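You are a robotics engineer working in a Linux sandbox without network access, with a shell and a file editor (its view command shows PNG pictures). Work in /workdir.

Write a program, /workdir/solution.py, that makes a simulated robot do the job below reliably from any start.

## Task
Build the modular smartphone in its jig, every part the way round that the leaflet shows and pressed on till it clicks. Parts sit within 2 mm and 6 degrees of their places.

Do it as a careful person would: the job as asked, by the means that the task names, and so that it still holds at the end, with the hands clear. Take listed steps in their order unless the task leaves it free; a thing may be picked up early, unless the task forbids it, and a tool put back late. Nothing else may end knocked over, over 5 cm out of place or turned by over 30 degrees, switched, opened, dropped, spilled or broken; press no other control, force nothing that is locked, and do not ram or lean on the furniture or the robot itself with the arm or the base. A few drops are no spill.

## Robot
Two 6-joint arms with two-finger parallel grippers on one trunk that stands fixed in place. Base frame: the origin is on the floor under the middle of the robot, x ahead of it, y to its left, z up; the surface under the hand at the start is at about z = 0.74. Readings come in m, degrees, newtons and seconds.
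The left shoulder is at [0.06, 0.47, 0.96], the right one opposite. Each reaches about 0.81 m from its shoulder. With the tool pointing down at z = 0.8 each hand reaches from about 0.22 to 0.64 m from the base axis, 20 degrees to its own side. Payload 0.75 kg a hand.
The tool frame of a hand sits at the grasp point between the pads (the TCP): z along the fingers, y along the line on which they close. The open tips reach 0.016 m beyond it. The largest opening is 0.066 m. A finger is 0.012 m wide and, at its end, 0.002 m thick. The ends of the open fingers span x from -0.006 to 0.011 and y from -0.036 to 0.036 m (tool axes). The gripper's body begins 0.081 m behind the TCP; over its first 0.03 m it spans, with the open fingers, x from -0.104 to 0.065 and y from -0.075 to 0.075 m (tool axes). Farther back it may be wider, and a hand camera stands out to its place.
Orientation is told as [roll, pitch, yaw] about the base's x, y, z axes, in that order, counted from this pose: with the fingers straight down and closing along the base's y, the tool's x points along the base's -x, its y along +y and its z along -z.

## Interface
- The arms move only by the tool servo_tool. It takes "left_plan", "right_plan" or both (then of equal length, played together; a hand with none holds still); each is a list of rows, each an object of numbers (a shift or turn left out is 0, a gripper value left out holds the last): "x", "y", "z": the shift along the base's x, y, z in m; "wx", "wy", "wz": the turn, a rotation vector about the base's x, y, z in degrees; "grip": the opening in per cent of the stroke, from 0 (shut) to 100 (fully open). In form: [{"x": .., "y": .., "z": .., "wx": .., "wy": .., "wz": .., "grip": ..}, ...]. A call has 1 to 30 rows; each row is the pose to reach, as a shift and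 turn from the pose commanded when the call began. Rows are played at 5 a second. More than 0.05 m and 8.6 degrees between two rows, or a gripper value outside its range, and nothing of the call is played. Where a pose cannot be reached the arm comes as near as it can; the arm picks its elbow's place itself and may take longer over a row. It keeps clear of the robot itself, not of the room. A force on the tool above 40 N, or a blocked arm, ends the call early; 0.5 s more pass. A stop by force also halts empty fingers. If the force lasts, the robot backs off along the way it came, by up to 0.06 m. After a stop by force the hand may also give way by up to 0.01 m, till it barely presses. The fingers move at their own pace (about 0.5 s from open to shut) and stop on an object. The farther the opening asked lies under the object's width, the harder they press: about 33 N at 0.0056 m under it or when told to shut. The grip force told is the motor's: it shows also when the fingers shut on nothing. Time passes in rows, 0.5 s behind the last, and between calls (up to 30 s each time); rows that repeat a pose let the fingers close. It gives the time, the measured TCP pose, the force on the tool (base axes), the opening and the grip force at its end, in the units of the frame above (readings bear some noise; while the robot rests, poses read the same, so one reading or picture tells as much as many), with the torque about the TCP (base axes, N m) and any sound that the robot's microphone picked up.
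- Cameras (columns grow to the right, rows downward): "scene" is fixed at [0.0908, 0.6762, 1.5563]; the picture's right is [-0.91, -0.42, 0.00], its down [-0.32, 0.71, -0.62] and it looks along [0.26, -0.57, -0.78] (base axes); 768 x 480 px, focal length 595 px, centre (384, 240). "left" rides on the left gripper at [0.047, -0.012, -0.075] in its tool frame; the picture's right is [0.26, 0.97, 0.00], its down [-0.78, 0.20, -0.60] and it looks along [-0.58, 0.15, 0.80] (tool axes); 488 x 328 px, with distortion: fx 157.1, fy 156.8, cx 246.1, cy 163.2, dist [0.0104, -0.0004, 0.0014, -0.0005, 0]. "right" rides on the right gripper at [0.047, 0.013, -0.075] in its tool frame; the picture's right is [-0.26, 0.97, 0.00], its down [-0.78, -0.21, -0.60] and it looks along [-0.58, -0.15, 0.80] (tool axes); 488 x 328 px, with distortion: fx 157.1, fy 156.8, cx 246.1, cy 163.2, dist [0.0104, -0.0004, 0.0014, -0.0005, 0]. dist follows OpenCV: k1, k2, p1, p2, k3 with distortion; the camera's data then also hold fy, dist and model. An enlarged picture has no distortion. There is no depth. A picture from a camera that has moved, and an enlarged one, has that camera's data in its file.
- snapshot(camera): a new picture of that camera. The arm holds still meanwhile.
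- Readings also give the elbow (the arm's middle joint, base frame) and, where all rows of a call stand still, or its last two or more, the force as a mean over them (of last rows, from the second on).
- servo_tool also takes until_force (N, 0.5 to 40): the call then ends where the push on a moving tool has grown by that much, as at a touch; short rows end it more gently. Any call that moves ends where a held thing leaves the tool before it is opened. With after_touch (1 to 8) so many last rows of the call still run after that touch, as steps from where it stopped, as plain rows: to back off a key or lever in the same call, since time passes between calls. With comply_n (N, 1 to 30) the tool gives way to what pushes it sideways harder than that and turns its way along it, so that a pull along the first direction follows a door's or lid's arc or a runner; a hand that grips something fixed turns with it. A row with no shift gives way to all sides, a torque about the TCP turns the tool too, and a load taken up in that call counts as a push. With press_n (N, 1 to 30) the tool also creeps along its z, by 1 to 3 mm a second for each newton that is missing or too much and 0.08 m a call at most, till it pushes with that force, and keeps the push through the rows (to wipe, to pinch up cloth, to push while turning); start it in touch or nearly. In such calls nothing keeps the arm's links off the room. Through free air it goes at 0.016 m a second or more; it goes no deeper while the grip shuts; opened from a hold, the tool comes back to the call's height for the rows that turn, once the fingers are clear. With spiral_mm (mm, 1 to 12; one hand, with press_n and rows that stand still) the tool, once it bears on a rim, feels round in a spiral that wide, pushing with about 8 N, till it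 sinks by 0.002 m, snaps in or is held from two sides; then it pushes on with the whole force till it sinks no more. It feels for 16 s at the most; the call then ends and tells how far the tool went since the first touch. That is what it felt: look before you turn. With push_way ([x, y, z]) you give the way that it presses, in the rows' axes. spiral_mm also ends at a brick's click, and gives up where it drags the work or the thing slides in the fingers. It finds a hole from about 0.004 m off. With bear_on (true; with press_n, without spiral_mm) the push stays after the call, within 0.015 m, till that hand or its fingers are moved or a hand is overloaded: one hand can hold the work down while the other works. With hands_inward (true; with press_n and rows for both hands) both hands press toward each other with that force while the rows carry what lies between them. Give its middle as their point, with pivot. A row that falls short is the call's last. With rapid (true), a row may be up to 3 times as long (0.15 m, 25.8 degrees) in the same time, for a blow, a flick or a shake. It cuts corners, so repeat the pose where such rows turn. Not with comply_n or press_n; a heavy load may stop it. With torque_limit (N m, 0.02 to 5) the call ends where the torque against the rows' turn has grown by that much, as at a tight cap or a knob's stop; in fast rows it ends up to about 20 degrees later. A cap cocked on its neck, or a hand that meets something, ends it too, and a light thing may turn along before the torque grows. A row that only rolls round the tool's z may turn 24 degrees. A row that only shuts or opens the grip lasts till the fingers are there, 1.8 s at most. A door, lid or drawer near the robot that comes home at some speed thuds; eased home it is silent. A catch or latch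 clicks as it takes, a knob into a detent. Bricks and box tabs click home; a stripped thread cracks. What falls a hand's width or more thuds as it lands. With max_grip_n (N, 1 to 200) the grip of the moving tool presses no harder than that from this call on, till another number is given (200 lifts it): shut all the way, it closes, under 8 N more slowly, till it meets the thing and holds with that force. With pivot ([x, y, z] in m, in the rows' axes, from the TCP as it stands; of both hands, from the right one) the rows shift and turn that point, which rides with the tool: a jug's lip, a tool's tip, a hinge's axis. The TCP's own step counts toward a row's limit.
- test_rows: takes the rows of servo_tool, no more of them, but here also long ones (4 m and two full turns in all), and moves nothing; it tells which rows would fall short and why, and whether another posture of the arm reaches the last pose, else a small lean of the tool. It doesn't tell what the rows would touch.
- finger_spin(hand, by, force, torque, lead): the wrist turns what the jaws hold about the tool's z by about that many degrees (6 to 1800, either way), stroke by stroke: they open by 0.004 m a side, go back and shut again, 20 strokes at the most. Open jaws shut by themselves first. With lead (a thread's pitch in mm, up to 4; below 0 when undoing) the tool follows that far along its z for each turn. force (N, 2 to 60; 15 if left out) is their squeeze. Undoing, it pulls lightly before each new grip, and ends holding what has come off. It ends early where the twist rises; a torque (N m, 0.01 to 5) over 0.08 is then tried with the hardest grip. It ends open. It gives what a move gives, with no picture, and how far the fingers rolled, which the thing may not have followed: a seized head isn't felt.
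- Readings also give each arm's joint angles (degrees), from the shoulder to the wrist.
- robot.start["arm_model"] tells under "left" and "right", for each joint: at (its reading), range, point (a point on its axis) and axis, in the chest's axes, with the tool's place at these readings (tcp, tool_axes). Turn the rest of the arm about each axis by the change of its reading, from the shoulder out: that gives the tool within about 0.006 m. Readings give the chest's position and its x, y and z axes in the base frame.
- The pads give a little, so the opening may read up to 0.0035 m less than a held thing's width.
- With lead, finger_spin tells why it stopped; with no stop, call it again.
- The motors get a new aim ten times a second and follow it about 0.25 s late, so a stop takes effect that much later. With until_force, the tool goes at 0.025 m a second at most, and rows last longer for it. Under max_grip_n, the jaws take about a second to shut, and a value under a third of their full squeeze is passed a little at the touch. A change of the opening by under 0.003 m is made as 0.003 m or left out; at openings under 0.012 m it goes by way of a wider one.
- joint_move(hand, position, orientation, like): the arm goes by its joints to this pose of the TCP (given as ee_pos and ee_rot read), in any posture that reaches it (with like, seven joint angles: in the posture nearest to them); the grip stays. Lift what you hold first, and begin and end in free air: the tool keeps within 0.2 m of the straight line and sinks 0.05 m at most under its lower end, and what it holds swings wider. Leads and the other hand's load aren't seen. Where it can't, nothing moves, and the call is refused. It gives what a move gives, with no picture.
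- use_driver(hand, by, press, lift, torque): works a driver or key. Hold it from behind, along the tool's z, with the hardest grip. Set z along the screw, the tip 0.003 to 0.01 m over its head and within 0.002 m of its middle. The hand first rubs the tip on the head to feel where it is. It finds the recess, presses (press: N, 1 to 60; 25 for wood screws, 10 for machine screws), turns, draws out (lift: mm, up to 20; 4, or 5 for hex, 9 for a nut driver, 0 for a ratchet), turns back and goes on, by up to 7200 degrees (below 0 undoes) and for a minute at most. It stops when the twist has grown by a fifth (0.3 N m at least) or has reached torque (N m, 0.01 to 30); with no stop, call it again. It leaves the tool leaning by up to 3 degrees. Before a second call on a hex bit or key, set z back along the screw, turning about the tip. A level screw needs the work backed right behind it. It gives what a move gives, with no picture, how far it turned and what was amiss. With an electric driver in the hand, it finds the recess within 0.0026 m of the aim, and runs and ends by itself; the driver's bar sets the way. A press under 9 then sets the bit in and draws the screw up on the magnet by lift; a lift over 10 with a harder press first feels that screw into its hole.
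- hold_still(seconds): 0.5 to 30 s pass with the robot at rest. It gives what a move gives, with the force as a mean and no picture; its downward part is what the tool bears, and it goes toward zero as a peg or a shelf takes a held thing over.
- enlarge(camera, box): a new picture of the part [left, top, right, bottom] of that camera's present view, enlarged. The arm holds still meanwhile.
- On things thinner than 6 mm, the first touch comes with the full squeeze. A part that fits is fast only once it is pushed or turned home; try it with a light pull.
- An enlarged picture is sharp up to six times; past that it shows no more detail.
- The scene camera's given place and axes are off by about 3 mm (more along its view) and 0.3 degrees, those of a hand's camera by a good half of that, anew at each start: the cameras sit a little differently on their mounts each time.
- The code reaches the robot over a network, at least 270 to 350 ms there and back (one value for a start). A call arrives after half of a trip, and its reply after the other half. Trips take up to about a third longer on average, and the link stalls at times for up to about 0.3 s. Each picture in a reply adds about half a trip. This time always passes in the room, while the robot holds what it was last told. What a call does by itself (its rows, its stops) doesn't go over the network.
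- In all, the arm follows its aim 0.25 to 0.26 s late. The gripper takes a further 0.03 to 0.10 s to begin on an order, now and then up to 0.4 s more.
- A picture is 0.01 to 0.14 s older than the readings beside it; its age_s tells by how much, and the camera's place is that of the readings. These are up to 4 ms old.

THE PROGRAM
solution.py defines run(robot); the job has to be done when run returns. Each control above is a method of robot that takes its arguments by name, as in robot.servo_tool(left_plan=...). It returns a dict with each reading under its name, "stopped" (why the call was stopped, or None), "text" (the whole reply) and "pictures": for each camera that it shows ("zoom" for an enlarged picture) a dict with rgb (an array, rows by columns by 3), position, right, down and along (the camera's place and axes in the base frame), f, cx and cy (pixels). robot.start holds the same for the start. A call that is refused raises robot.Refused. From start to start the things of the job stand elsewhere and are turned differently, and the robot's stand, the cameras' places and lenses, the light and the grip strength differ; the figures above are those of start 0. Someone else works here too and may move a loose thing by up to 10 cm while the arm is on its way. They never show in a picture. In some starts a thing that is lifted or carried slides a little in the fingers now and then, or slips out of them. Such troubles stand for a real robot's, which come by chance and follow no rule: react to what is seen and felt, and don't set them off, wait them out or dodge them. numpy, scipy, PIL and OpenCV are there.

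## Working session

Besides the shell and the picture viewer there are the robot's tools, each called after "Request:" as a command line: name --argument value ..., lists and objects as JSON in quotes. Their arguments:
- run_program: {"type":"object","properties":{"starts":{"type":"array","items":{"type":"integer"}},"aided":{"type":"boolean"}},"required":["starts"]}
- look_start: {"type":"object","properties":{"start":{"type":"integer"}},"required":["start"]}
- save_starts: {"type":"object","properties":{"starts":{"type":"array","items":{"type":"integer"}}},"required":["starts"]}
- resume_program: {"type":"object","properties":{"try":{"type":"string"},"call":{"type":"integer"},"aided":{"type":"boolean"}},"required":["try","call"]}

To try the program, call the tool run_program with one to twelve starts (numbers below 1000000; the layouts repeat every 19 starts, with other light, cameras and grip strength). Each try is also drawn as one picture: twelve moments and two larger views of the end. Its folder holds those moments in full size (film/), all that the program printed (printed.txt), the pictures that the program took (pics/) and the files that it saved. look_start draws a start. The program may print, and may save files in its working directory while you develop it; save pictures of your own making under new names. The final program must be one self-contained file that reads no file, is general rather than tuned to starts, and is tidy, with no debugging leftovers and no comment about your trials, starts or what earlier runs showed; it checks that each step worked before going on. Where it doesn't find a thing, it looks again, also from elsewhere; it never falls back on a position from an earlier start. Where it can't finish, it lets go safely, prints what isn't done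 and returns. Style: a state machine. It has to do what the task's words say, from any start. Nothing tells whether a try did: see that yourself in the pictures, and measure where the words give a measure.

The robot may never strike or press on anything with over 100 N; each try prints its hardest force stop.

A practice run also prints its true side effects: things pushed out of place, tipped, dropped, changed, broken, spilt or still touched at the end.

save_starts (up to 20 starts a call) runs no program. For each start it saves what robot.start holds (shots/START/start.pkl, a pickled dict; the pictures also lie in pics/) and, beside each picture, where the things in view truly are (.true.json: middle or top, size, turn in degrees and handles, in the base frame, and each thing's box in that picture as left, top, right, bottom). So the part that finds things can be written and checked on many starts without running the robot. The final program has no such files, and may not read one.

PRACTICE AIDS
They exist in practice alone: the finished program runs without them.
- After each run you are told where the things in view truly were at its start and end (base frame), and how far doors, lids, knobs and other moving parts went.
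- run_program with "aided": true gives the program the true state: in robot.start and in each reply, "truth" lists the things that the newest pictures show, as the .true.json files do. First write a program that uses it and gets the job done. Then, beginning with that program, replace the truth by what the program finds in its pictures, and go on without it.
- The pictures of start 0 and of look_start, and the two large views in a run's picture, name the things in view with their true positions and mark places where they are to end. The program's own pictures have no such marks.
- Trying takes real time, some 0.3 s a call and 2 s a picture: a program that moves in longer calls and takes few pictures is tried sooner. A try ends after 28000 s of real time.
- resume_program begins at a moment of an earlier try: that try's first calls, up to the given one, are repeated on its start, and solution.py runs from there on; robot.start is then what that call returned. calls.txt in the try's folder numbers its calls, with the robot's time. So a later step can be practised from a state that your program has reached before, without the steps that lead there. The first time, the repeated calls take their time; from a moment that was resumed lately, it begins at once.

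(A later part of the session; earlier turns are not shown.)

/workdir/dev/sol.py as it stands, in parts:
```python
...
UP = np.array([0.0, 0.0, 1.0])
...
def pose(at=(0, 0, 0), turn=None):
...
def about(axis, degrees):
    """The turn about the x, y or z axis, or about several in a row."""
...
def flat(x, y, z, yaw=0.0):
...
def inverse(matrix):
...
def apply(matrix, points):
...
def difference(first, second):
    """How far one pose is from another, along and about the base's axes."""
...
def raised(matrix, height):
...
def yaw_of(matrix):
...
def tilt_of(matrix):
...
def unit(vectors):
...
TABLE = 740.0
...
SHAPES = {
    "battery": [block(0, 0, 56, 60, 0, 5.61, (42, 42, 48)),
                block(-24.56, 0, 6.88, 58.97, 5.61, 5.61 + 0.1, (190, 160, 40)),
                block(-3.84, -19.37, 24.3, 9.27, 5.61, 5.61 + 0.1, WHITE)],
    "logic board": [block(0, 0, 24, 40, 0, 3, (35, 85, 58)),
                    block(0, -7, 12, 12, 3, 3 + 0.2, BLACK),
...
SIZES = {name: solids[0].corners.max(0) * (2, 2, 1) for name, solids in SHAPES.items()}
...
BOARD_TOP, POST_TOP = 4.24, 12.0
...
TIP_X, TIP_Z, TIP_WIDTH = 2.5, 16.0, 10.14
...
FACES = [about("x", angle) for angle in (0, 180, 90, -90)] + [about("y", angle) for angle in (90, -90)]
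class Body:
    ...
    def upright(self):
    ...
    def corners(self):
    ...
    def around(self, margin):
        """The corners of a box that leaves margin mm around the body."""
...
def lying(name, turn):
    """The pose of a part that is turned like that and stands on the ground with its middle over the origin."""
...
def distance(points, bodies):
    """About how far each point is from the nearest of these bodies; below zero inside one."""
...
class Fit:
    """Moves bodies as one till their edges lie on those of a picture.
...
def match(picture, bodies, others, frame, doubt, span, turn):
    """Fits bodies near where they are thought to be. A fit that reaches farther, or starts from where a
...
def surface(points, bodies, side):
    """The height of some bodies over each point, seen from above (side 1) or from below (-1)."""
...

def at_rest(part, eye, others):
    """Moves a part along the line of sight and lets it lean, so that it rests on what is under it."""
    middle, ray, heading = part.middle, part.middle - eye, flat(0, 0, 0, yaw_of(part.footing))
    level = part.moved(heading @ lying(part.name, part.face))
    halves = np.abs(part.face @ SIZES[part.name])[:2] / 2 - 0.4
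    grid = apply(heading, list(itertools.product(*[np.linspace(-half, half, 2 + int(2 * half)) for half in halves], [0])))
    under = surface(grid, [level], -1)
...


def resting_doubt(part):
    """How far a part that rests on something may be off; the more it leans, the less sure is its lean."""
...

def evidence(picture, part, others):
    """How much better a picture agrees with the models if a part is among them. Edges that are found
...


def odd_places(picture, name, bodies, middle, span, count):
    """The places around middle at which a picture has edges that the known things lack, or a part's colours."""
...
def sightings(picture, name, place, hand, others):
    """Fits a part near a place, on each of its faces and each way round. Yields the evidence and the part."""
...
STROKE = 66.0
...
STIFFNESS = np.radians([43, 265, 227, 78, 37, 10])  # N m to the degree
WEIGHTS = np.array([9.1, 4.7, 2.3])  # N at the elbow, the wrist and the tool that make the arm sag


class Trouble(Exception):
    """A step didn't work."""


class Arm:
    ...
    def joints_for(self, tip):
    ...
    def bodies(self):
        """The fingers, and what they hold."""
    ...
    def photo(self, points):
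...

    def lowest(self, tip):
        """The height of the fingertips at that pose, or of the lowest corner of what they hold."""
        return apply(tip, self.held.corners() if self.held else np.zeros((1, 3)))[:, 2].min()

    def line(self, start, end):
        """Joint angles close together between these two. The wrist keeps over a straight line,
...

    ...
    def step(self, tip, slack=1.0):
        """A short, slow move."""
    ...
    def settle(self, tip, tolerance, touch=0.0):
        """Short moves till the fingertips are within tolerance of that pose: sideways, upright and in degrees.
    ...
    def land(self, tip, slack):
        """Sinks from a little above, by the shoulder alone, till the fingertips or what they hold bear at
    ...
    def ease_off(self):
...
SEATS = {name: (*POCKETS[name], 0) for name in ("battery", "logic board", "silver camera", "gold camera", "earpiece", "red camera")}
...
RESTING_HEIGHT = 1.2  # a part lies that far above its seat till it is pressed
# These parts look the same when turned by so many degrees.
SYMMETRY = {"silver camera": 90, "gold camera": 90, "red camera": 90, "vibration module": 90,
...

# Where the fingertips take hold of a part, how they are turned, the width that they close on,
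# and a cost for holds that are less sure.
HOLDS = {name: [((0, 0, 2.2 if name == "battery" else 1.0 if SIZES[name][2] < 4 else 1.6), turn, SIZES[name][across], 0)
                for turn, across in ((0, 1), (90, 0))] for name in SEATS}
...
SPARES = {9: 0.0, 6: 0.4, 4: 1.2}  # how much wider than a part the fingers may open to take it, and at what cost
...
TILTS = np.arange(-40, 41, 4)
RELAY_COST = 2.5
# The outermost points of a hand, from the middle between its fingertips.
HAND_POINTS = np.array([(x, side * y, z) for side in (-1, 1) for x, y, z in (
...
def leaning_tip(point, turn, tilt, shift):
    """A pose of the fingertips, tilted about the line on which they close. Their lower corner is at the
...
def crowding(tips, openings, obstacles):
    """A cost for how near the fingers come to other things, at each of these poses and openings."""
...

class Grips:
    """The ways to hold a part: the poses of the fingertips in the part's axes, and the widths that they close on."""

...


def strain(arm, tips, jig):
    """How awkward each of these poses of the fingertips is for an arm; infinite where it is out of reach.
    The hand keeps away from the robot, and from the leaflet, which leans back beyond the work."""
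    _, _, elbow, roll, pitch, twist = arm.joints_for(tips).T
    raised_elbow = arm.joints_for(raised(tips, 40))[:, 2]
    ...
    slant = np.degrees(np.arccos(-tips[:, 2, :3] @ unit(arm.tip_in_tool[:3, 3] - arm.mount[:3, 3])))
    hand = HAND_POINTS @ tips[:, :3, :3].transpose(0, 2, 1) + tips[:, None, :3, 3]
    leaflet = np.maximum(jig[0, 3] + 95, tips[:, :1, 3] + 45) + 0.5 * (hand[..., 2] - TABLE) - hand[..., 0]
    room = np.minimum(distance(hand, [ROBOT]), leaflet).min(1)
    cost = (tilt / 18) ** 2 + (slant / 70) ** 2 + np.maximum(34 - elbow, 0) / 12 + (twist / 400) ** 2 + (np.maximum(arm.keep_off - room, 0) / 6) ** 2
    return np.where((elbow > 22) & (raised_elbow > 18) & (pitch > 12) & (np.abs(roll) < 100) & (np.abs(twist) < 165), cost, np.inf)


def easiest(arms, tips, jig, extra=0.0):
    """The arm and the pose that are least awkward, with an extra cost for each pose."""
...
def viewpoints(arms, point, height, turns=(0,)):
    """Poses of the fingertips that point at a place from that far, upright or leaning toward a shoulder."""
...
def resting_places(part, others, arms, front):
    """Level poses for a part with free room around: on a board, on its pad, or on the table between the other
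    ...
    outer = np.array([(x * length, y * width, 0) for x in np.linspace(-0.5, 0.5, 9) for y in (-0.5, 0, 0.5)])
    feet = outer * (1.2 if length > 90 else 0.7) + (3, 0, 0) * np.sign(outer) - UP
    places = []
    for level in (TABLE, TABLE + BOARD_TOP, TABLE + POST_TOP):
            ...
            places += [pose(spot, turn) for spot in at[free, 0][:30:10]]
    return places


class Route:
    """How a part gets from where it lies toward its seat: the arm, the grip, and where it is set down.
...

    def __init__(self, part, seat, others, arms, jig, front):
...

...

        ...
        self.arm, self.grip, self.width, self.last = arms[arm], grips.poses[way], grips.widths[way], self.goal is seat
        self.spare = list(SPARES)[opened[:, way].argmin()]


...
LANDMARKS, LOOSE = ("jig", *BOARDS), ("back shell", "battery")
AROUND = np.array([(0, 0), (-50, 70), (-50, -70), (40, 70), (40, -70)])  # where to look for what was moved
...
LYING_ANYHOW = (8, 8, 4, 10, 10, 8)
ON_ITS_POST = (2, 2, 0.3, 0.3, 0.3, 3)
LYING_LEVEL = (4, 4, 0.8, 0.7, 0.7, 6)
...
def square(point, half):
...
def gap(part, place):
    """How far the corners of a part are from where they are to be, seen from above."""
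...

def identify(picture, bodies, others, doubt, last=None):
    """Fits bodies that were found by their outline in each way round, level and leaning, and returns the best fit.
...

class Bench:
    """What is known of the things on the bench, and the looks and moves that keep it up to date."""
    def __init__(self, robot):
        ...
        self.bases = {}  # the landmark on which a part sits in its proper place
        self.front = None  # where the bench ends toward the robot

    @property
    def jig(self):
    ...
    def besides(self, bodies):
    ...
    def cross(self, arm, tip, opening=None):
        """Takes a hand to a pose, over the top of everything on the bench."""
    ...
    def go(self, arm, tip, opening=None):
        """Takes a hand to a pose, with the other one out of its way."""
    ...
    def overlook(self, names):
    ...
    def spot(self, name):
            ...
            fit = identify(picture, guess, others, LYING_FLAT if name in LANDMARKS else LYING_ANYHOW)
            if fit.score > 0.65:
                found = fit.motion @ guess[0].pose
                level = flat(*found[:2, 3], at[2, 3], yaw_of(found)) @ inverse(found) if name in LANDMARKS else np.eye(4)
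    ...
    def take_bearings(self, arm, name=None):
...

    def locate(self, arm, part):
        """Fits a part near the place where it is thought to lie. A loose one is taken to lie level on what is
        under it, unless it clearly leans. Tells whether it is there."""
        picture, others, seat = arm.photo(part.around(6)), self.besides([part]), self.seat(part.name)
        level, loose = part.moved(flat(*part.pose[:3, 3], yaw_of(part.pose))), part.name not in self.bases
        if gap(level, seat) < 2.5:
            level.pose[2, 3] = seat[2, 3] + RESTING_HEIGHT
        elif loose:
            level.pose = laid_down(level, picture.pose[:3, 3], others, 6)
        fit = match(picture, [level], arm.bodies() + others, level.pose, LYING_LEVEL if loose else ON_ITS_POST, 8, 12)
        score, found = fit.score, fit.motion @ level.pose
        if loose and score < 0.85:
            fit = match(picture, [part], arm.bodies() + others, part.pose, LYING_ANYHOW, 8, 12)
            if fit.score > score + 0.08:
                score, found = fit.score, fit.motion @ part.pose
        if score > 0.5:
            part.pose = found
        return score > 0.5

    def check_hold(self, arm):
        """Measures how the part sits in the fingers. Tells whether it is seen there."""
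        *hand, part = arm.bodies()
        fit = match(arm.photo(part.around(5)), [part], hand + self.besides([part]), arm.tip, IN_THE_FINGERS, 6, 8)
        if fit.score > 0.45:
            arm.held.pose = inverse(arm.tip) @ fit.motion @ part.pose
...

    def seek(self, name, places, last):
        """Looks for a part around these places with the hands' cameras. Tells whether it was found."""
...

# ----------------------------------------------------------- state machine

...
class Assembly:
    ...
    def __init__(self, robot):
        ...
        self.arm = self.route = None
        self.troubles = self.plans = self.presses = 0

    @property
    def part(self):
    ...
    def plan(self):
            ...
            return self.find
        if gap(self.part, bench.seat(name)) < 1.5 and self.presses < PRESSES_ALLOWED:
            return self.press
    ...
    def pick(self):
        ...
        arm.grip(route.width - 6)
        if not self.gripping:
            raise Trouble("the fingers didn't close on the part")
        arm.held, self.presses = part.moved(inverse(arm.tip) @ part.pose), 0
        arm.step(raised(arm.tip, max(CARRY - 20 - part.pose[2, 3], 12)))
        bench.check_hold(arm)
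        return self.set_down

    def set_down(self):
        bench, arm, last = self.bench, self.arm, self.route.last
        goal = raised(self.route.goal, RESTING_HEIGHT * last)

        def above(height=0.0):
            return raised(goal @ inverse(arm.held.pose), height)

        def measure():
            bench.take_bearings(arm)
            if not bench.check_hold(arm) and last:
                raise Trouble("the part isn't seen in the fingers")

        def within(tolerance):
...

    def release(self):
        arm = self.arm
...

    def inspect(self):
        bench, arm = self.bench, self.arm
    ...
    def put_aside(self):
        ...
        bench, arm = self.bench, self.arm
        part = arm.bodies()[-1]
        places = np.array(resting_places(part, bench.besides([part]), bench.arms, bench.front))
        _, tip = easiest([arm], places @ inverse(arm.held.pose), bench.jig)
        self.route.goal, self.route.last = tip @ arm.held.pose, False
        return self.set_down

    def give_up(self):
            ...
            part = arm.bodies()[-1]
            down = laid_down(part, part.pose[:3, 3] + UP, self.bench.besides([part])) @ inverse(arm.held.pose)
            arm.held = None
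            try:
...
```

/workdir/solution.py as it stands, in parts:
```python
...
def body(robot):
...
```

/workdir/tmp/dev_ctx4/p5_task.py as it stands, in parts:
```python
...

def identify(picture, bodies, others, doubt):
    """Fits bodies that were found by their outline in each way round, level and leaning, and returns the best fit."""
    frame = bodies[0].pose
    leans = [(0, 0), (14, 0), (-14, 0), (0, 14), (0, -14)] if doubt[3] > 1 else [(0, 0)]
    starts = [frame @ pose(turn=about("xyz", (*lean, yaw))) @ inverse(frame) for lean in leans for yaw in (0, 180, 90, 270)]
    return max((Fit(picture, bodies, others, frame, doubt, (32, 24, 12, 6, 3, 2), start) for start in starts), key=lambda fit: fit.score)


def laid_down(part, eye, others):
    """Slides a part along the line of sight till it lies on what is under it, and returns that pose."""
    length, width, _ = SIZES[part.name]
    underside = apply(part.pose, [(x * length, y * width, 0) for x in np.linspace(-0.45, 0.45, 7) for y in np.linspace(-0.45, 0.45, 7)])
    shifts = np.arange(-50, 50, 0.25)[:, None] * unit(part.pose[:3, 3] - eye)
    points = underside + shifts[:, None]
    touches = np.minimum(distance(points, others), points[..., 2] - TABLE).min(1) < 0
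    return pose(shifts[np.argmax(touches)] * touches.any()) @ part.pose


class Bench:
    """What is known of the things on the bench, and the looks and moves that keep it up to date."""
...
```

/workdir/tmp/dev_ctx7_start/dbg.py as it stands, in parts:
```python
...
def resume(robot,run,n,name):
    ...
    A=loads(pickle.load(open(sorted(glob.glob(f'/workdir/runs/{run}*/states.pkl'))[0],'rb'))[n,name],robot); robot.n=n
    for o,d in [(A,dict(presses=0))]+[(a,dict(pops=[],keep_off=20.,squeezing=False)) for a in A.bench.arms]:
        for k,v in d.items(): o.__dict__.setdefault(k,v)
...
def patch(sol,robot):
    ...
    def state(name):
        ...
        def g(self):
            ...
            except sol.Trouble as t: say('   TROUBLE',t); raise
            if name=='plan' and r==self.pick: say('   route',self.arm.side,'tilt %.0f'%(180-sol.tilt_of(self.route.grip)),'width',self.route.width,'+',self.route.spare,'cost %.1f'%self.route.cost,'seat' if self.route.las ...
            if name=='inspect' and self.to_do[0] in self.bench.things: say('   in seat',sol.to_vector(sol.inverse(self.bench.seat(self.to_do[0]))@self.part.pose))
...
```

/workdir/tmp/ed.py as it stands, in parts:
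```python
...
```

View /workdir/tmp/a.png

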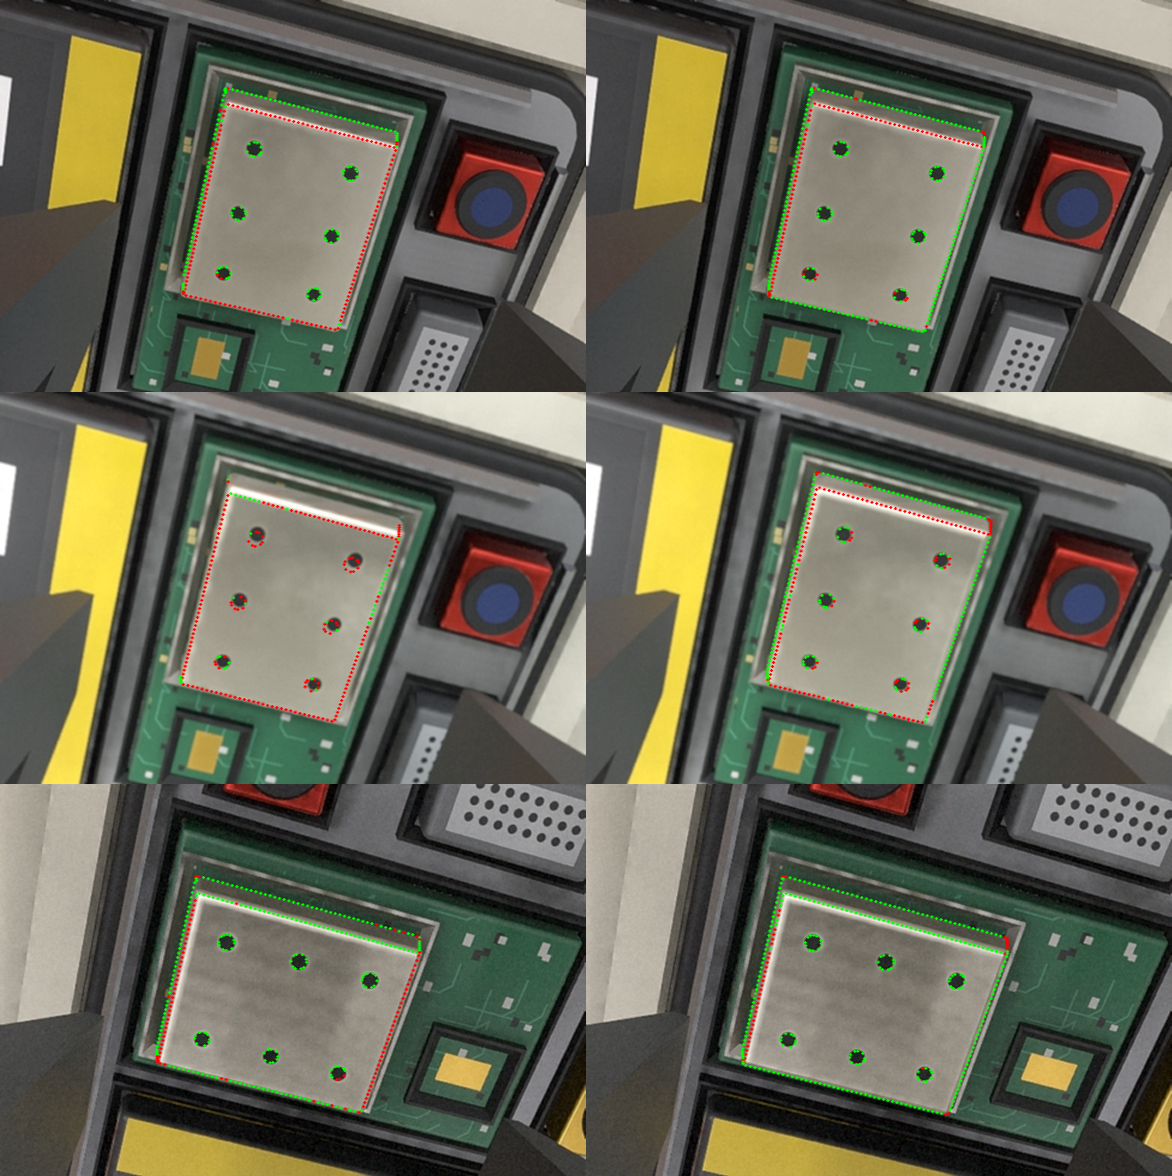

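```bash
cd /workdir/tmp; python - <<'E'
from ed import *
# ---- arm: whole hand in lowest()
sub(A,'''class Trouble(Exception):''','''# The outermost points of a hand with open fingers, from the middle between its fingertips.
HAND_POINTS = np.array([(x, side * y, z) for side in (-1, 0, 1) for x, y, z in (
    (-104, 20, -108), (-85, 20, -106), (-66, 20, -104), (-28, 72, -95), (20, 72, -95), (60, 15, -91), (39, 20, -76),
    (-20, 58, -68), (19, 58, -75), (-18, 52, -50), (15, 54, -50))], float)


class Trouble(Exception):''')
sub(A,'''make the arm sag


# The outer''','''make the arm sag
# The outer''')
between(A,'    def lowest(self, tip):','    def line(','''    def lowest(self, tip):
        """The height of the lowest point of the hand at that pose, or of what it holds."""
        return apply(tip, np.vstack([HAND_POINTS, self.held.corners() if self.held else np.zeros(3)]))[:, 2].min()

''')
between(P,'# The outermost points of a hand, from','ROBOT = ','')
sub(P,'''    _, _, elbow, roll, pitch, twist = arm.joints_for(tips).T''','''    _, lift, elbow, roll, pitch, twist = arm.joints_for(tips).T''')
sub(P,'''    hand = HAND_POINTS @ tips[:, :3, :3].transpose(0, 2, 1) + tips[:, None, :3, 3]
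''','''    hand = hand_at(tips)
''')
sub(P,'''    return np.where((elbow > 22) & (raised_elbow > 18) & (pitch > 12) & (np.abs(roll) < 100) & (np.abs(twist) < 165), cost, np.inf)
''','''    within = (lift < 67) & (elbow > 22) & (raised_elbow > 18) & (pitch > 12) & (pitch < 120) & (np.abs(roll) < 100) & (np.abs(twist) < 165)
    return np.where(within, cost, np.inf)
''')
between(P,'class Grips:','def strain(','''def hand_at(tips):
    return HAND_POINTS @ tips[..., :3, :3].swapaxes(-1, -2) + tips[..., None, :3, 3]


def headroom(tips, obstacles):
    """A cost for how near the body of a leaning hand comes to the bench and the things on it."""
    hand = hand_at(tips)
    room = hand[..., 2] - TABLE
    low = room < 45
    if low.any():
        room[low] = np.minimum(room[low], distance(hand[low], obstacles))
    return np.where(room.min(-1) > 8, (np.maximum(16 - room.min(-1), 0) / 3) ** 2, np.inf)


def lying_holds(part):
    """Holds for a part that isn't upright, in the axes of its footing: across the middle or near an end."""
    stands = lying(part.name, part.face)
    core = apply(stands, SHAPES[part.name][part.name == "flex strip"].corners)
    middle, size, whole = (core.min(0) + core.max(0)) / 2, np.ptp(core, axis=0), np.ptp(part.moved(stands).corners(), axis=0)
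    middle[2] = max(whole[2] - 7, 1.2)
    return [(middle + end * max(size[1 - across] / 2 - 4, 0) * np.eye(3)[1 - across], turn, size[across], 0.3 * abs(end))
            for turn, across in ((0, 1), (90, 0)) for end in (-1, 0, 1) if whole[across] < min(size[across] + 4, STROKE - 4)]


class Grips:
    """The ways to hold a part: the poses of the fingertips in the part's axes, and the widths that they close on.
    A hand that leans toward its camera's side sees the bench at a slant, so a fallen part is rather taken otherwise."""

    def __init__(self, part):
        base, holds = (np.eye(4), HOLDS[part.name]) if part.upright else (inverse(lying(part.name, part.face)), lying_holds(part))
        ways = [(base @ leaning_tip(point, turn + half, tilt, min(abs(tilt) / 6, 2.5)), width,
                 cost + max(width + 9 - STROKE, 0) + 4 * (tilt < -20 and not part.upright))
                for point, turn, width, cost in holds for half in (0, 180) for tilt in TILTS]
        if not ways:
            raise Trouble("the part can't be taken as it lies")
        self.poses, self.widths, self.costs = map(np.array, zip(*ways))


''')
sub(P,'''    feet = outer * (1.2 if length > 90 else 0.7) + (3, 0, 0) * np.sign(outer) - UP
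''','''    feet = (0.7 * outer + (3, 0, 0) * np.sign(outer) if length < 90 and part.upright else outer + 9 * np.sign(outer)) - UP
''')
between(P,'class Route:','        self.spare = ','''def leanings(part):
    """The poses in which a part that isn't upright may be let go: standing on one edge, and nearer to upright than
    it lies now. From upside down that is on its side at least; from its side it has to lean so far that it tips over."""
    poses = []
    for way, lean in itertools.product([(1, 0, 0), (-1, 0, 0), (0, 1, 0), (0, -1, 0)], range(0, 91 if part.face is FACES[1] else 41, 5)):
        edge = way * SIZES[part.name] / 2
        leaning = pose(edge, Rotation.from_rotvec(lean * np.cross(UP, way), degrees=True).as_matrix()) @ pose(-edge)
        poses.append(raised(leaning, -part.moved(leaning).corners()[:, 2].min()))
    return np.array(poses)


def rightings(part, grips, places, others, arms, jig):
    """For each arm and each grip: the cost and the pose of the best way to turn a part toward upright on one of these places."""
    poses = leanings(part)
    costs, goals = np.full((len(arms), len(grips.poses)), np.inf), np.zeros((len(arms), len(grips.poses), 4, 4))
    for way, (grip, width) in enumerate(zip(grips.poses, grips.widths)):
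        tips = poses @ grip
        drops = np.maximum(0.5 + np.abs(tips[:, 2, :2]) @ (TIP_WIDTH / 2, width / 2 + 2) - tips[:, 2, 3], 0)
        tips[:, 2, 3] += TABLE + drops
        falls = np.array([tilt_of(leaning) for leaning in poses]) / 3 + drops / 2
        total = falls + headroom(tips, []) + (np.degrees(np.arccos(np.clip(-tips[:, 2, 2], -1, 1))) / 18) ** 2
        if np.isfinite(total.min()):
            best = total.argmin()
            ends = places @ raised(poses[best], drops[best])
            cost = np.array([strain(arm, ends @ grip, jig) for arm in arms]) + headroom(ends @ grip, others)
            costs[:, way], goals[:, way] = cost.min(1) + falls[best], ends[cost.argmin(1)]
    return costs, goals


class Route:
    """How a part gets from where it lies toward its seat: the arm, the grip, and where it is set down. A part that
    isn't upright is turned first. If no one grip suits both ends, the part is set down in between and taken anew."""

    def __init__(self, part, seat, others, arms, jig, front):
        grips = Grips(part)
        parts = [body for body in others if body.name in SEATS]

        def costs(at):
            return np.array([strain(arm, at @ grips.poses, jig) for arm in arms]) + headroom(at @ grips.poses, others)

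        opened = np.array([crowding(part.pose @ grips.poses, grips.widths + spare - 1, others) + cost for spare, cost in SPARES.items()])
        taking = costs(part.pose) + opened.min(0) + grips.costs
        if part.upright:
            ending = costs(seat) + crowding(seat @ grips.poses, grips.widths + 4, parts) + grips.costs
            self.purpose, goals = "seat", seat
        else:
            ending, goals = rightings(part, grips, resting_places(part, others, arms, front), others, arms, jig)
            self.purpose, ending = "turn", ending + grips.costs
        total = taking + ending
        self.cost = total.min()
        if not self.cost < taking.min() + ending.min() + RELAY_COST:
            for place in resting_places(part, others, arms, front) @ lying(part.name, part.face):
                resting = costs(place)
                cost = (taking + resting).min() + (resting + ending).min() + RELAY_COST
                if cost < self.cost:
                    self.purpose, goals, self.cost, total = "rest", place, cost, taking + resting
        if not np.isfinite(self.cost):
            raise Trouble("out of reach")
        arm, way = np.unravel_index(total.argmin(), total.shape)
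        self.arm, self.grip, self.width = arms[arm], grips.poses[way], grips.widths[way]
        self.goal = goals[arm, way] if self.purpose == "turn" else goals
''')
sub(P,'''    return places


''','''    if not places:
        raise Trouble("there is no free place")
    return np.array(places)


''')
between(P,'# These parts look the same','# Where the fingertips take','\n')

# ---- vision
sub(V,'''def at_rest(part, eye, others):
    """Moves a part along the line of sight and lets it lean, so that it rests on what is under it."""''','''def at_rest(part, eye, others, share=1.0):
    """Moves a part along the line of sight and lets it lean, so that it rests on what is under that share of it."""''')
sub(V,'''[:2] / 2 - 0.4
''','''[:2] * share / 2 - 0.4
''')

# ---- task
between(T,'def identify(','class Bench:','''def identify(picture, bodies, others, doubt):
    """Fits bodies that were found by their outline in each way round, level and leaning, and returns the best fit."""
    frame = bodies[0].pose
    leans = [(0, 0), (14, 0), (-14, 0), (0, 14), (0, -14)] if doubt[3] > 1 else [(0, 0)]
    starts = [frame @ pose(turn=about("xyz", (*lean, yaw))) @ inverse(frame) for lean in leans for yaw in (0, 180, 90, 270)]
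    return max((Fit(picture, bodies, others, frame, doubt, (32, 24, 12, 6, 3, 2), start) for start in starts), key=lambda fit: fit.score)


def laid_down(part, eye, others):
    """Slides a part along the line of sight till it touches what is under it. Returns that pose."""
    length, width, _ = SIZES[part.name]
    underside = apply(part.pose, [(x * length, y * width, 0) for x in np.linspace(-0.45, 0.45, 7) for y in np.linspace(-0.45, 0.45, 7)])
    shifts = np.arange(-50, 50, 0.25)[:, None] * unit(part.pose[:3, 3] - eye)
    points = underside + shifts[:, None]
    touches = np.minimum(distance(points, others), points[..., 2] - TABLE).min(1) < 0
    return pose(shifts[np.argmax(touches)] * touches.any()) @ part.pose


''')
sub(T,'''        self.front = None  # where the bench ends toward the robot
''','''        self.front = None  # where the bench ends toward the robot
        self.misses = []  # where the fingers closed in vain for the present part
''')
between(T,'    def locate(','    def check_hold(','''    def locate(self, arm, part):
        """Fits a part near the place where it is thought to lie. A loose one is taken to rest on what is
        under it, unless another pose fits clearly better. Tells whether it is there."""
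        picture, others, seat = arm.photo(part.around(6)), self.besides([part]), self.seat(part.name)
        if part.name in self.bases:
            guesses = [(part, ON_ITS_POST, 0)]
        elif part.upright and gap(part, seat) < 2.5:
            guesses = [(part.moved(flat(*part.pose[:2, 3], seat[2, 3] + RESTING_HEIGHT, yaw_of(part.pose))), LYING_LEVEL, 0), (part, LYING_ANYHOW, 0.08)]
        else:
            resting = [at_rest(part, picture.pose[:3, 3], others, share) for share in (0.85, 1.0)]
            guesses = [(guess, resting_doubt(guess), 0) for guess in resting] + [(part, LYING_ANYHOW, 0.08)]
        score, found = 0.0, part
        for guess, doubt, margin in guesses:
            fit = match(picture, [guess], arm.bodies() + others, pose(guess.middle), doubt, 8, 12)
            if fit.score > score + margin:
                score, found = fit.score, guess.moved(fit.motion @ guess.pose)
            if score > 0.85:
                break
        there = score > 0.5 and evidence(picture, found, arm.bodies() + others) > 0
        if there:
            part.pose = found.pose
        return there

''')
between(T,'    def seek(','# ----------------------------------------------------------- state','''    def hover(self, point, height):
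        """Brings a hand's camera over a point. Returns that arm, or None if the point is out of reach."""
        tips = viewpoints(self.arms, point, height, (-30, 0, 30))
        if not any(np.isfinite(strain(arm, tips, self.jig)).any() for arm in self.arms):
            return None
        arm, tip = easiest(self.arms, tips, self.jig)
        self.go(arm, tip, STROKE)
        self.take_bearings(arm)
        return arm

    def suspects(self, name, places):
        """Yields the points around these places that look as if the part might lie there, each point once."""
        seen = []
        for place in places:
            point = np.r_[place, TABLE + POST_TOP]
            arm = self.hover(point, 55)
            if arm:
                picture = arm.photo(square(point, 75))
                for spot in list(odd_places(picture, name, arm.bodies() + list(self.things.values()), point - 4 * UP, 70, 5)):
                    if all(np.linalg.norm(spot - other) > 8 for other in seen):
                        seen.append(spot)
                        yield spot

    def seek(self, name, spots, last):
        """Looks closely at one spot after the other till the part is seen beyond doubt, or else takes the likeliest sighting.
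        The way in which it last lay decides among those that look alike. Tells whether it was found."""
        def merit(sighting):
            weight, part = sighting
            misses = sum(np.linalg.norm(part.middle - miss) < 6 for miss in self.misses)
            return weight - 0.5 * misses - np.linalg.norm(difference(part.pose, last)[3:]) / 720

        seen = []
        for spot in spots:
            arm = self.hover(spot, 35)
            if arm:
                picture = arm.photo(square(spot, 0.7 * np.linalg.norm(SIZES[name]) + 6))
                seen.append(max(sightings(picture, name, spot, arm.bodies(), list(self.things.values())), key=merit))
                if merit(seen[-1]) > 0.85:
                    break
        seen = [sighting for sighting in seen if merit(sighting) > 0.1]
        if seen:
            self.things[name] = max(seen, key=merit)[1]
        return bool(seen)

    def find(self, name):
        """Looks for a part where it was last seen and around there, then with the scene camera, then all over the bench."""
        self.bases.pop(name, None)
        last = self.things.pop(name, None)
        if last:
            below = at_rest(last, last.middle + 100 * UP, list(self.things.values())).middle
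            if self.seek(name, itertools.chain([below], self.suspects(name, below[:2] + AROUND)), last.pose):
                return True
        if self.overlook([name]):
            last = self.things.pop(name)
            if self.seek(name, [last.middle], last.pose):
                return True
        everywhere = itertools.product(np.arange(self.front + 70, self.jig[0, 3] + 170, 110), self.jig[1, 3] + np.arange(-440, 390, 110))
        return self.seek(name, self.suspects(name, everywhere), self.jig)


''')
sub(T,'''        if gap(self.part, bench.seat(name)) < 1.5 and''','''        if self.part.upright and gap(self.part, bench.seat(name)) < 1.5 and''')
sub(T,'''        if not self.gripping:
            raise Trouble("the fingers didn't''','''        if not self.gripping:
            bench.misses.append(part.middle)
            raise Trouble("the fingers didn't''')
sub(T,'''        bench.check_hold(arm)
        return self.set_down
''','''        bench.check_hold(arm)
        return self.turn if route.purpose == "turn" else self.set_down

    def turn(self):
        """Stands a part that isn't upright on an edge and lets go, so that it tips over toward upright."""
        bench, arm = self.bench, self.arm
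        tip = self.route.goal @ inverse(arm.held.pose)
        bench.go(arm, raised(tip, 23))
        arm.settle(raised(tip, 7), (2.5, 2, 1.5), touch=8)
        if not arm.land(tip, 1.5):
            arm.land(raised(tip, -3), 1.5)
        arm.ease_off()
        self.let_go(8)
        return self.find
''')
sub(T,"self.arm, self.route.last\n","self.arm, self.route.purpose == \"seat\"\n")
between(T,'    def release(self):','    def inspect(','''    def let_go(self, spare):
        arm = self.arm
        self.part.pose = arm.bodies()[-1].pose
        arm.held = None
        arm.grip(self.route.width + spare)
        arm.step(raised(arm.tip, 12))

    def release(self):
        self.let_go(4)
        return self.plan if self.clicked else self.inspect

''')
sub(T,'''        self.troubles = self.plans = self.presses = 0
        for arm''','''        self.troubles = self.plans = self.presses = 0
        bench.misses = []
        for arm''')
sub(T,'''        places = np.array(resting_places(part, bench.besides([part]), bench.arms, bench.front))
        _, tip = easiest([arm], places @ inverse(arm.held.pose), bench.jig)
        self.route.goal, self.route.last = tip @ arm.held.pose, False
''','''        part, others = self.part, bench.besides([self.part])
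        tips = resting_places(part, others, bench.arms, bench.front) @ lying(part.name, part.face) @ inverse(arm.held.pose)
        _, tip = easiest([arm], tips, bench.jig, headroom(tips, others))
        self.route.goal, self.route.purpose = tip @ arm.held.pose, "rest"
''')
sub(T,'''        part = arm.bodies()[-1]
        part, others''','''        part, others''')
sub(T,'''            down = laid_down(part, part.pose[:3, 3] + UP, self.bench.besides([part])) @ inverse(arm.held.pose)
''','''            corners = part.corners()
            ground = np.maximum(surface(corners, self.bench.besides([part]), 1), TABLE)
            down = raised(arm.tip, -np.min(corners[:, 2] - ground))
''')
sub(T,"if fit.score > 0.65:\n                found","if fit.score > (0.55 if name in LANDMARKS else 0.65):\n                found")
sub('dbg.py',"'tilt %.0f'%(180-sol.tilt_of(self.route.grip))","'tilt %.0f'%(180-sol.tilt_of(self.part.pose@self.route.grip))")
sub('dbg.py',"'seat' if self.route.last else self.route.goal[:3,3]","self.route.purpose,'' if self.route.purpose=='seat' else '%s lean %.0f hand %.0f'%(self.route.goal[:3,3],sol.tilt_of(self.route.goal),180-sol.tilt_of(self.route.goal@self.route.grip))")
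sub('dbg.py',"[(A,dict(presses=0))]","[(A,dict(presses=0)),(A.bench,dict(misses=[]))]")
E
cat pl.py; cat ../dev/../runs/030_start3/solution.py 2>/dev/null | head -70 || true; cat ../solution.py | head -80
```

```text
import sys; sys.path.insert(0,'dev')
from v import *
LL=pickle.load(open('tmp/layouts.pkl','rb'))
class R: start=pickle.load(open('shots/0/start.pkl','rb'))
arms=[Arm(R,'left'),Arm(R,'right')]
a=arms[0]; assert np.allclose(a.backward(a.forward(a.joints)),a.joints) and np.allclose(a.backward(np.array([a.forward(a.joints)]*2))[1],a.joints)
def tilt(T): return np.degrees(np.arccos(-T[2,2]))
print('   '+' '.join(n[:8].ljust(8) for n in SEATS))
for s in map(int,sys.argv[1:]) if sys.argv[1:] else LL:
    W={n:Body(n,p) for n,p in LL[s].items()}; jig=W['jig'].pose; row=[]; t=time.time()
    for n in SEATS:
        seat=jig@pose(SEATS[n]); txt=''
        for k in range(4):
            try: r=Route(W[n],seat,[b for m,b in W.items() if m!=n],arms,jig,jig[0,3]-236)
            except Trouble: txt+='XX'; break
            txt+='%s%d'%(r.arm.side[0].upper(),tilt(r.grip)+.5)+('x' if abs(r.grip[0,1])>.7 else 'y')
            if k==0: c=r.cost
            W[n].pose=r.goal
            if r.last: break
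            txt+='(%d,%d,%d)'%tuple(r.goal[:3,3]-(0,0,740))
        W[n].pose=seat; row.append((txt+('!%d'%c if c>8 else '')).ljust(4))
    print('%2d'%s,' '.join(row),'%.0fs'%(time.time()-t),flush=True)
import sys; sys.path.insert(0,'/workdir/dev')
import dbg, sol, pickle, os
from sol import *
from dbg import say
TN={'green logic board':'logic board','blue socket board':'socket board','large silver camera':'silver camera','gold camera':'gold camera','small red camera':'red camera','grey earpiece':'earpiece','black speaker box':'speaker','white card reader':'card reader','purple headphone module':'headphone module','copper vibration module':'vibration module','chip shield':'chip shield','amber flex strip':'flex strip','black lens bezel':'lens bezel'}
def run(robot): dbg.harness(robot,sol,body)
def enc(p): return dict(f=p.f,centre=p.centre,pose=p.pose,png=cv2.imencode('.png',p.rgb.astype(np.uint8))[1])
def leaning(point,az,tilt,half): return pose(point,about('z',az)@about('y',tilt)@about('z',half)@FINGERS_DOWN)
def probe(A):
    b=A.bench; things=list(b.things.values())
    for half,tilt,pt in ((0,55,(-104,0,-110)),(0,66,(-104,0,-110)),(180,68,(58,0,-92)),(180,78,(58,0,-92))):
        best=None
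        for arm in b.arms:
            tips=np.array([leaning((x,y,0),az,tilt,half) for x in range(280,520,20) for y in range(-400,401,20) for az in range(0,360,30)])
            low=(tips@np.r_[pt,1])[:,:3]; tips[:,2,3]+=TABLE-low[:,2]; low[:,2]=TABLE
            c=strain(arm,tips,b.jig)+np.where((distance(low+3*UP,things)>45)&(low[:,0]>b.front+70),0,np.inf)
            if best is None or c.min()<best[0]: best=c.min(),arm,tips[c.argmin()]
        c,arm,tip=best; say('probe',half,tilt,c,arm.side,tip[:3,3])
        up=pose(tip[:3,3]*(1,1,0)+850*UP,FINGERS_DOWN)
        b.park(b.arms[arm is b.arms[0]]); arm.travel(raised(arm.tip,max(0,870-arm.tip[2,3])),raised(tip,90),opening=30); arm.travel(raised(tip,22))
        for h in np.arange(16,-14,-4):
            ok=arm.land(raised(tip,h),1.0); arm.ease_off()
            z=arm.tip[:3,2]; say('   ',h,ok,'tip z %.1f'%(arm.tip[2,3]-TABLE),'up in tool',arm.tip[2,:3]*100,'pred %.1f'%(apply(arm.tip,pt)[2]-TABLE))
            if ok: break
        arm.travel(raised(arm.tip,90))
def body(robot):
    A=Assembly(robot); b=A.bench; seed=int(os.getcwd().split('start')[-1]); rng=np.random.default_rng(seed); DATA=[]
    state=A.survey
    while len(A.to_do)>14 or not b.things: state=state()
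    if seed%2: 
        try: probe(A)
        except Trouble as t: say('TROUBLE',t)
    names=[n for n in rng.permutation(list(TN.values()))]; used=[]
    for name in names:
      try:
        name=str(name); A.to_do=[name]; part=A.part
        g=Grips(name); tips=part.pose@g.poses; others=b.besides([part])
        c=np.array([strain(a,tips,b.jig) for a in b.arms])+g.costs+crowding(tips,g.widths+8,others); i,w=np.unravel_index(c.argmin(),c.shape)
        r=A.route=Route.__new__(Route); arm=A.arm=r.arm=b.arms[i]; r.grip,r.width,r.spare=g.poses[w],g.widths[w],9
        if A.pick()!=A.set_down: continue
        where=rng.choice(['jig','board','any'],p=(.25,.4,.35)); allb=list(b.things.values())
        for k in range(3000):
            p=np.array([rng.uniform(300,b.jig[0,3]+70),rng.uniform(-550,550),TABLE])
            dj,db=distance(p+UP,[b.things['jig']]),distance(p+UP,[b.things[n] for n in BOARDS])
            if k<1500 and (where=='jig' and dj>-.5 or where=='board' and db>-.5): continue
            if min(dj,db)>30 or distance(p+12*UP,[x for x in allb if x.name in SEATS and x.name!='battery' and x is not part])<25 or any(np.linalg.norm(p-u)<55 for u in used): continue
            tips=np.array([leaning(p+(62+20*(dj<0)+(25 if name=='flex strip' else 0))*UP,az,rng.uniform(70,88),180) for az in range(0,360,15)])
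            c=strain(arm,tips,b.jig)
            if c.min()<27: break
        else: tips=[raised(arm.tip,30)]; c=np.zeros(1); p=arm.tip[:3,3]
        tip=tips[c.argmin()]; used.append(p)
        arm.travel(raised(arm.tip,110)); b.park(b.arms[arm is b.arms[0]]); arm.travel(raised(tip,70),tip); arm.held=None; arm.grip(r.width+15); arm.travel(raised(arm.tip,80))
        b.things.pop(name); t=None
        for k in range(2):
            point=np.r_[(p[:2] if t is None else 1e3*np.array(t['centre'][:2]))+rng.uniform(-20,20,2)*k,TABLE+POST_TOP]
            arm,tip=easiest(b.arms,viewpoints(b.arms,point,55,(-30,0,30) if k==0 else (-80,80)),b.jig)
            b.go(arm,tip,STROKE)
            try: b.take_bearings(arm)
            except Trouble: pass
            over=arm.photo(square(point,80)); tt=[x for x in robot.truth if TN.get(x['name'])==name]; t=tt[0] if tt else t
            say('DROP',name,t and (t['centre'],t['yaw'],t.get('tilt')))
            v=arm.view; c0=v.project(point)[0]; w,h=v.size/6; tiles=[]
            for ix in (-1,0,1):
                for iy in (-1.5,-.5,.5,1.5) if k==0 else (-1,0,1):
                    m=np.clip(c0+(ix*(w-3),iy*(h-3)),(w/2+1,h/2+1),v.size-(w/2+1,h/2+1))
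                    tiles.append(enc(Picture(robot.enlarge(camera=arm.side,box=[m[0]-w/2,m[1]-h/2,m[0]+w/2,m[1]+h/2])['pictures']['zoom']).moved(v.pose)))
            DATA.append(dict(name=name,truth=t,all=robot.truth,point=point,over=enc(over),tiles=tiles,view=(v.f,v.centre,v.pose),tool=arm.true_tool(arm.joints),things={n:x.pose for n,x in b.things.items()}))
            pickle.dump(DATA,open('data.pkl','wb'))
      except Trouble as t:
        say('TROUBLE',t); A.arm.held=None; A.arm.travel(raised(A.arm.tip,80),opening=60)
import sys; sys.path.insert(0,'/workdir/dev')
import dbg, sol, pickle, os
from sol import *
from dbg import say
TN={'green logic board':'logic board','blue socket board':'socket board','large silver camera':'silver camera','gold camera':'gold camera','small red camera':'red camera','grey earpiece':'earpiece','black speaker box':'speaker','white card reader':'card reader','purple headphone module':'headphone module','copper vibration module':'vibration module','chip shield':'chip shield','amber flex strip':'flex strip','black lens bezel':'lens bezel'}
def run(robot): dbg.harness(robot,sol,body)
def enc(p): return dict(f=p.f,centre=p.centre,pose=p.pose,png=cv2.imencode('.png',p.rgb.astype(np.uint8))[1])
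def leaning(point,az,tilt,half): return pose(point,about('z',az)@about('y',tilt)@about('z',half)@FINGERS_DOWN)
def probe(A):
    b=A.bench; things=list(b.things.values())
    for half,tilt,pt in ((0,55,(-104,0,-110)),(0,66,(-104,0,-110)),(180,68,(58,0,-92)),(180,78,(58,0,-92))):
        best=None
        for arm in b.arms:
            tips=np.array([leaning((x,y,0),az,tilt,half) for x in range(280,520,20) for y in range(-400,401,20) for az in range(0,360,30)])
            low=(tips@np.r_[pt,1])[:,:3]; tips[:,2,3]+=TABLE-low[:,2]; low[:,2]=TABLE
            c=strain(arm,tips,b.jig)+np.where((distance(low+3*UP,things)>45)&(low[:,0]>b.front+70),0,np.inf)
            if best is None or c.min()<best[0]: best=c.min(),arm,tips[c.argmin()]
        c,arm,tip=best; say('probe',half,tilt,c,arm.side,tip[:3,3])
        up=pose(tip[:3,3]*(1,1,0)+850*UP,FINGERS_DOWN)
        b.park(b.arms[arm is b.arms[0]]); arm.travel(raised(arm.tip,max(0,870-arm.tip[2,3])),raised(tip,90),opening=30); arm.travel(raised(tip,22))
        for h in np.arange(16,-14,-4):
            ok=arm.land(raised(tip,h),1.0); arm.ease_off()
            z=arm.tip[:3,2]; say('   ',h,ok,'tip z %.1f'%(arm.tip[2,3]-TABLE),'up in tool',arm.tip[2,:3]*100,'pred %.1f'%(apply(arm.tip,pt)[2]-TABLE))
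            if ok: break
        arm.travel(raised(arm.tip,90))
def body(robot):
    A=Assembly(robot); b=A.bench; seed=int(os.getcwd().split('start')[-1]); rng=np.random.default_rng(seed); DATA=[]
    state=A.survey
    while len(A.to_do)>14 or not b.things: state=state()
    if seed%2: 
        try: probe(A)
        except Trouble as t: say('TROUBLE',t)
    names=[n for n in rng.permutation(list(TN.values()))]; used=[]
    for name in names:
      try:
        name=str(name); A.to_do=[name]; part=A.part
        g=Grips(name); tips=part.pose@g.poses; others=b.besides([part])
        c=np.array([strain(a,tips,b.jig) for a in b.arms])+g.costs+crowding(tips,g.widths+8,others); i,w=np.unravel_index(c.argmin(),c.shape)
        r=A.route=Route.__new__(Route); arm=A.arm=r.arm=b.arms[i]; r.grip,r.width,r.spare=g.poses[w],g.widths[w],9
        if A.pick()!=A.set_down: continue
        where=rng.choice(['jig','board','any'],p=(.25,.4,.35)); allb=list(b.things.values())
        for k in range(3000):
            p=np.array([rng.uniform(300,b.jig[0,3]+70),rng.uniform(-550,550),TABLE])
            dj,db=distance(p+UP,[b.things['jig']]),distance(p+UP,[b.things[n] for n in BOARDS])
            if k<1500 and (where=='jig' and dj>-.5 or where=='board' and db>-.5): continue
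            if min(dj,db)>30 or distance(p+12*UP,[x for x in allb if x.name in SEATS and x.name!='battery' and x is not part])<25 or any(np.linalg.norm(p-u)<55 for u in used): continue
            tips=np.array([leaning(p+(62+20*(dj<0)+(25 if name=='flex strip' else 0))*UP,az,rng.uniform(70,88),180) for az in range(0,360,15)])
            c=strain(arm,tips,b.jig)
            if c.min()<27: break
        else: tips=[raised(arm.tip,30)]; c=np.zeros(1); p=arm.tip[:3,3]
        tip=tips[c.argmin()]; used.append(p)
        arm.travel(raised(arm.tip,110)); b.park(b.arms[arm is b.arms[0]]); arm.travel(raised(tip,70),tip); arm.held=None; arm.grip(r.width+15); arm.travel(raised(arm.tip,80))
        b.things.pop(name); t=None
        for k in range(2):
            point=np.r_[(p[:2] if t is None else 1e3*np.array(t['centre'][:2]))+rng.uniform(-20,20,2)*k,TABLE+POST_TOP]
            arm,tip=easiest(b.arms,viewpoints(b.arms,point,55,(-30,0,30) if k==0 else (-80,80)),b.jig)
            b.go(arm,tip,STROKE)
            try: b.take_bearings(arm)
            except Trouble: pass
            over=arm.photo(square(point,80)); tt=[x for x in robot.truth if TN.get(x['name'])==name]; t=tt[0] if tt else t
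            say('DROP',name,t and (t['centre'],t['yaw'],t.get('tilt')))
            v=arm.view; c0=v.project(point)[0]; w,h=v.size/6; tiles=[]
            for ix in (-1,0,1):
                for iy in (-1.5,-.5,.5,1.5) if k==0 else (-1,0,1):
                    m=np.clip(c0+(ix*(w-3),iy*(h-3)),(w/2+1,h/2+1),v.size-(w/2+1,h/2+1))
                    tiles.append(enc(Picture(robot.enlarge(camera=arm.side,box=[m[0]-w/2,m[1]-h/2,m[0]+w/2,m[1]+h/2])['pictures']['zoom']).moved(v.pose)))
            DATA.append(dict(name=name,truth=t,all=robot.truth,point=point,over=enc(over),tiles=tiles,view=(v.f,v.centre,v.pose),tool=arm.true_tool(arm.joints),things={n:x.pose for n,x in b.things.items()}))
            pickle.dump(DATA,open('data.pkl','wb'))
      except Trouble as t:
        say('TROUBLE',t); A.arm.held=None; A.arm.travel(raised(A.arm.tip,80),opening=60)
    A.finish()
```

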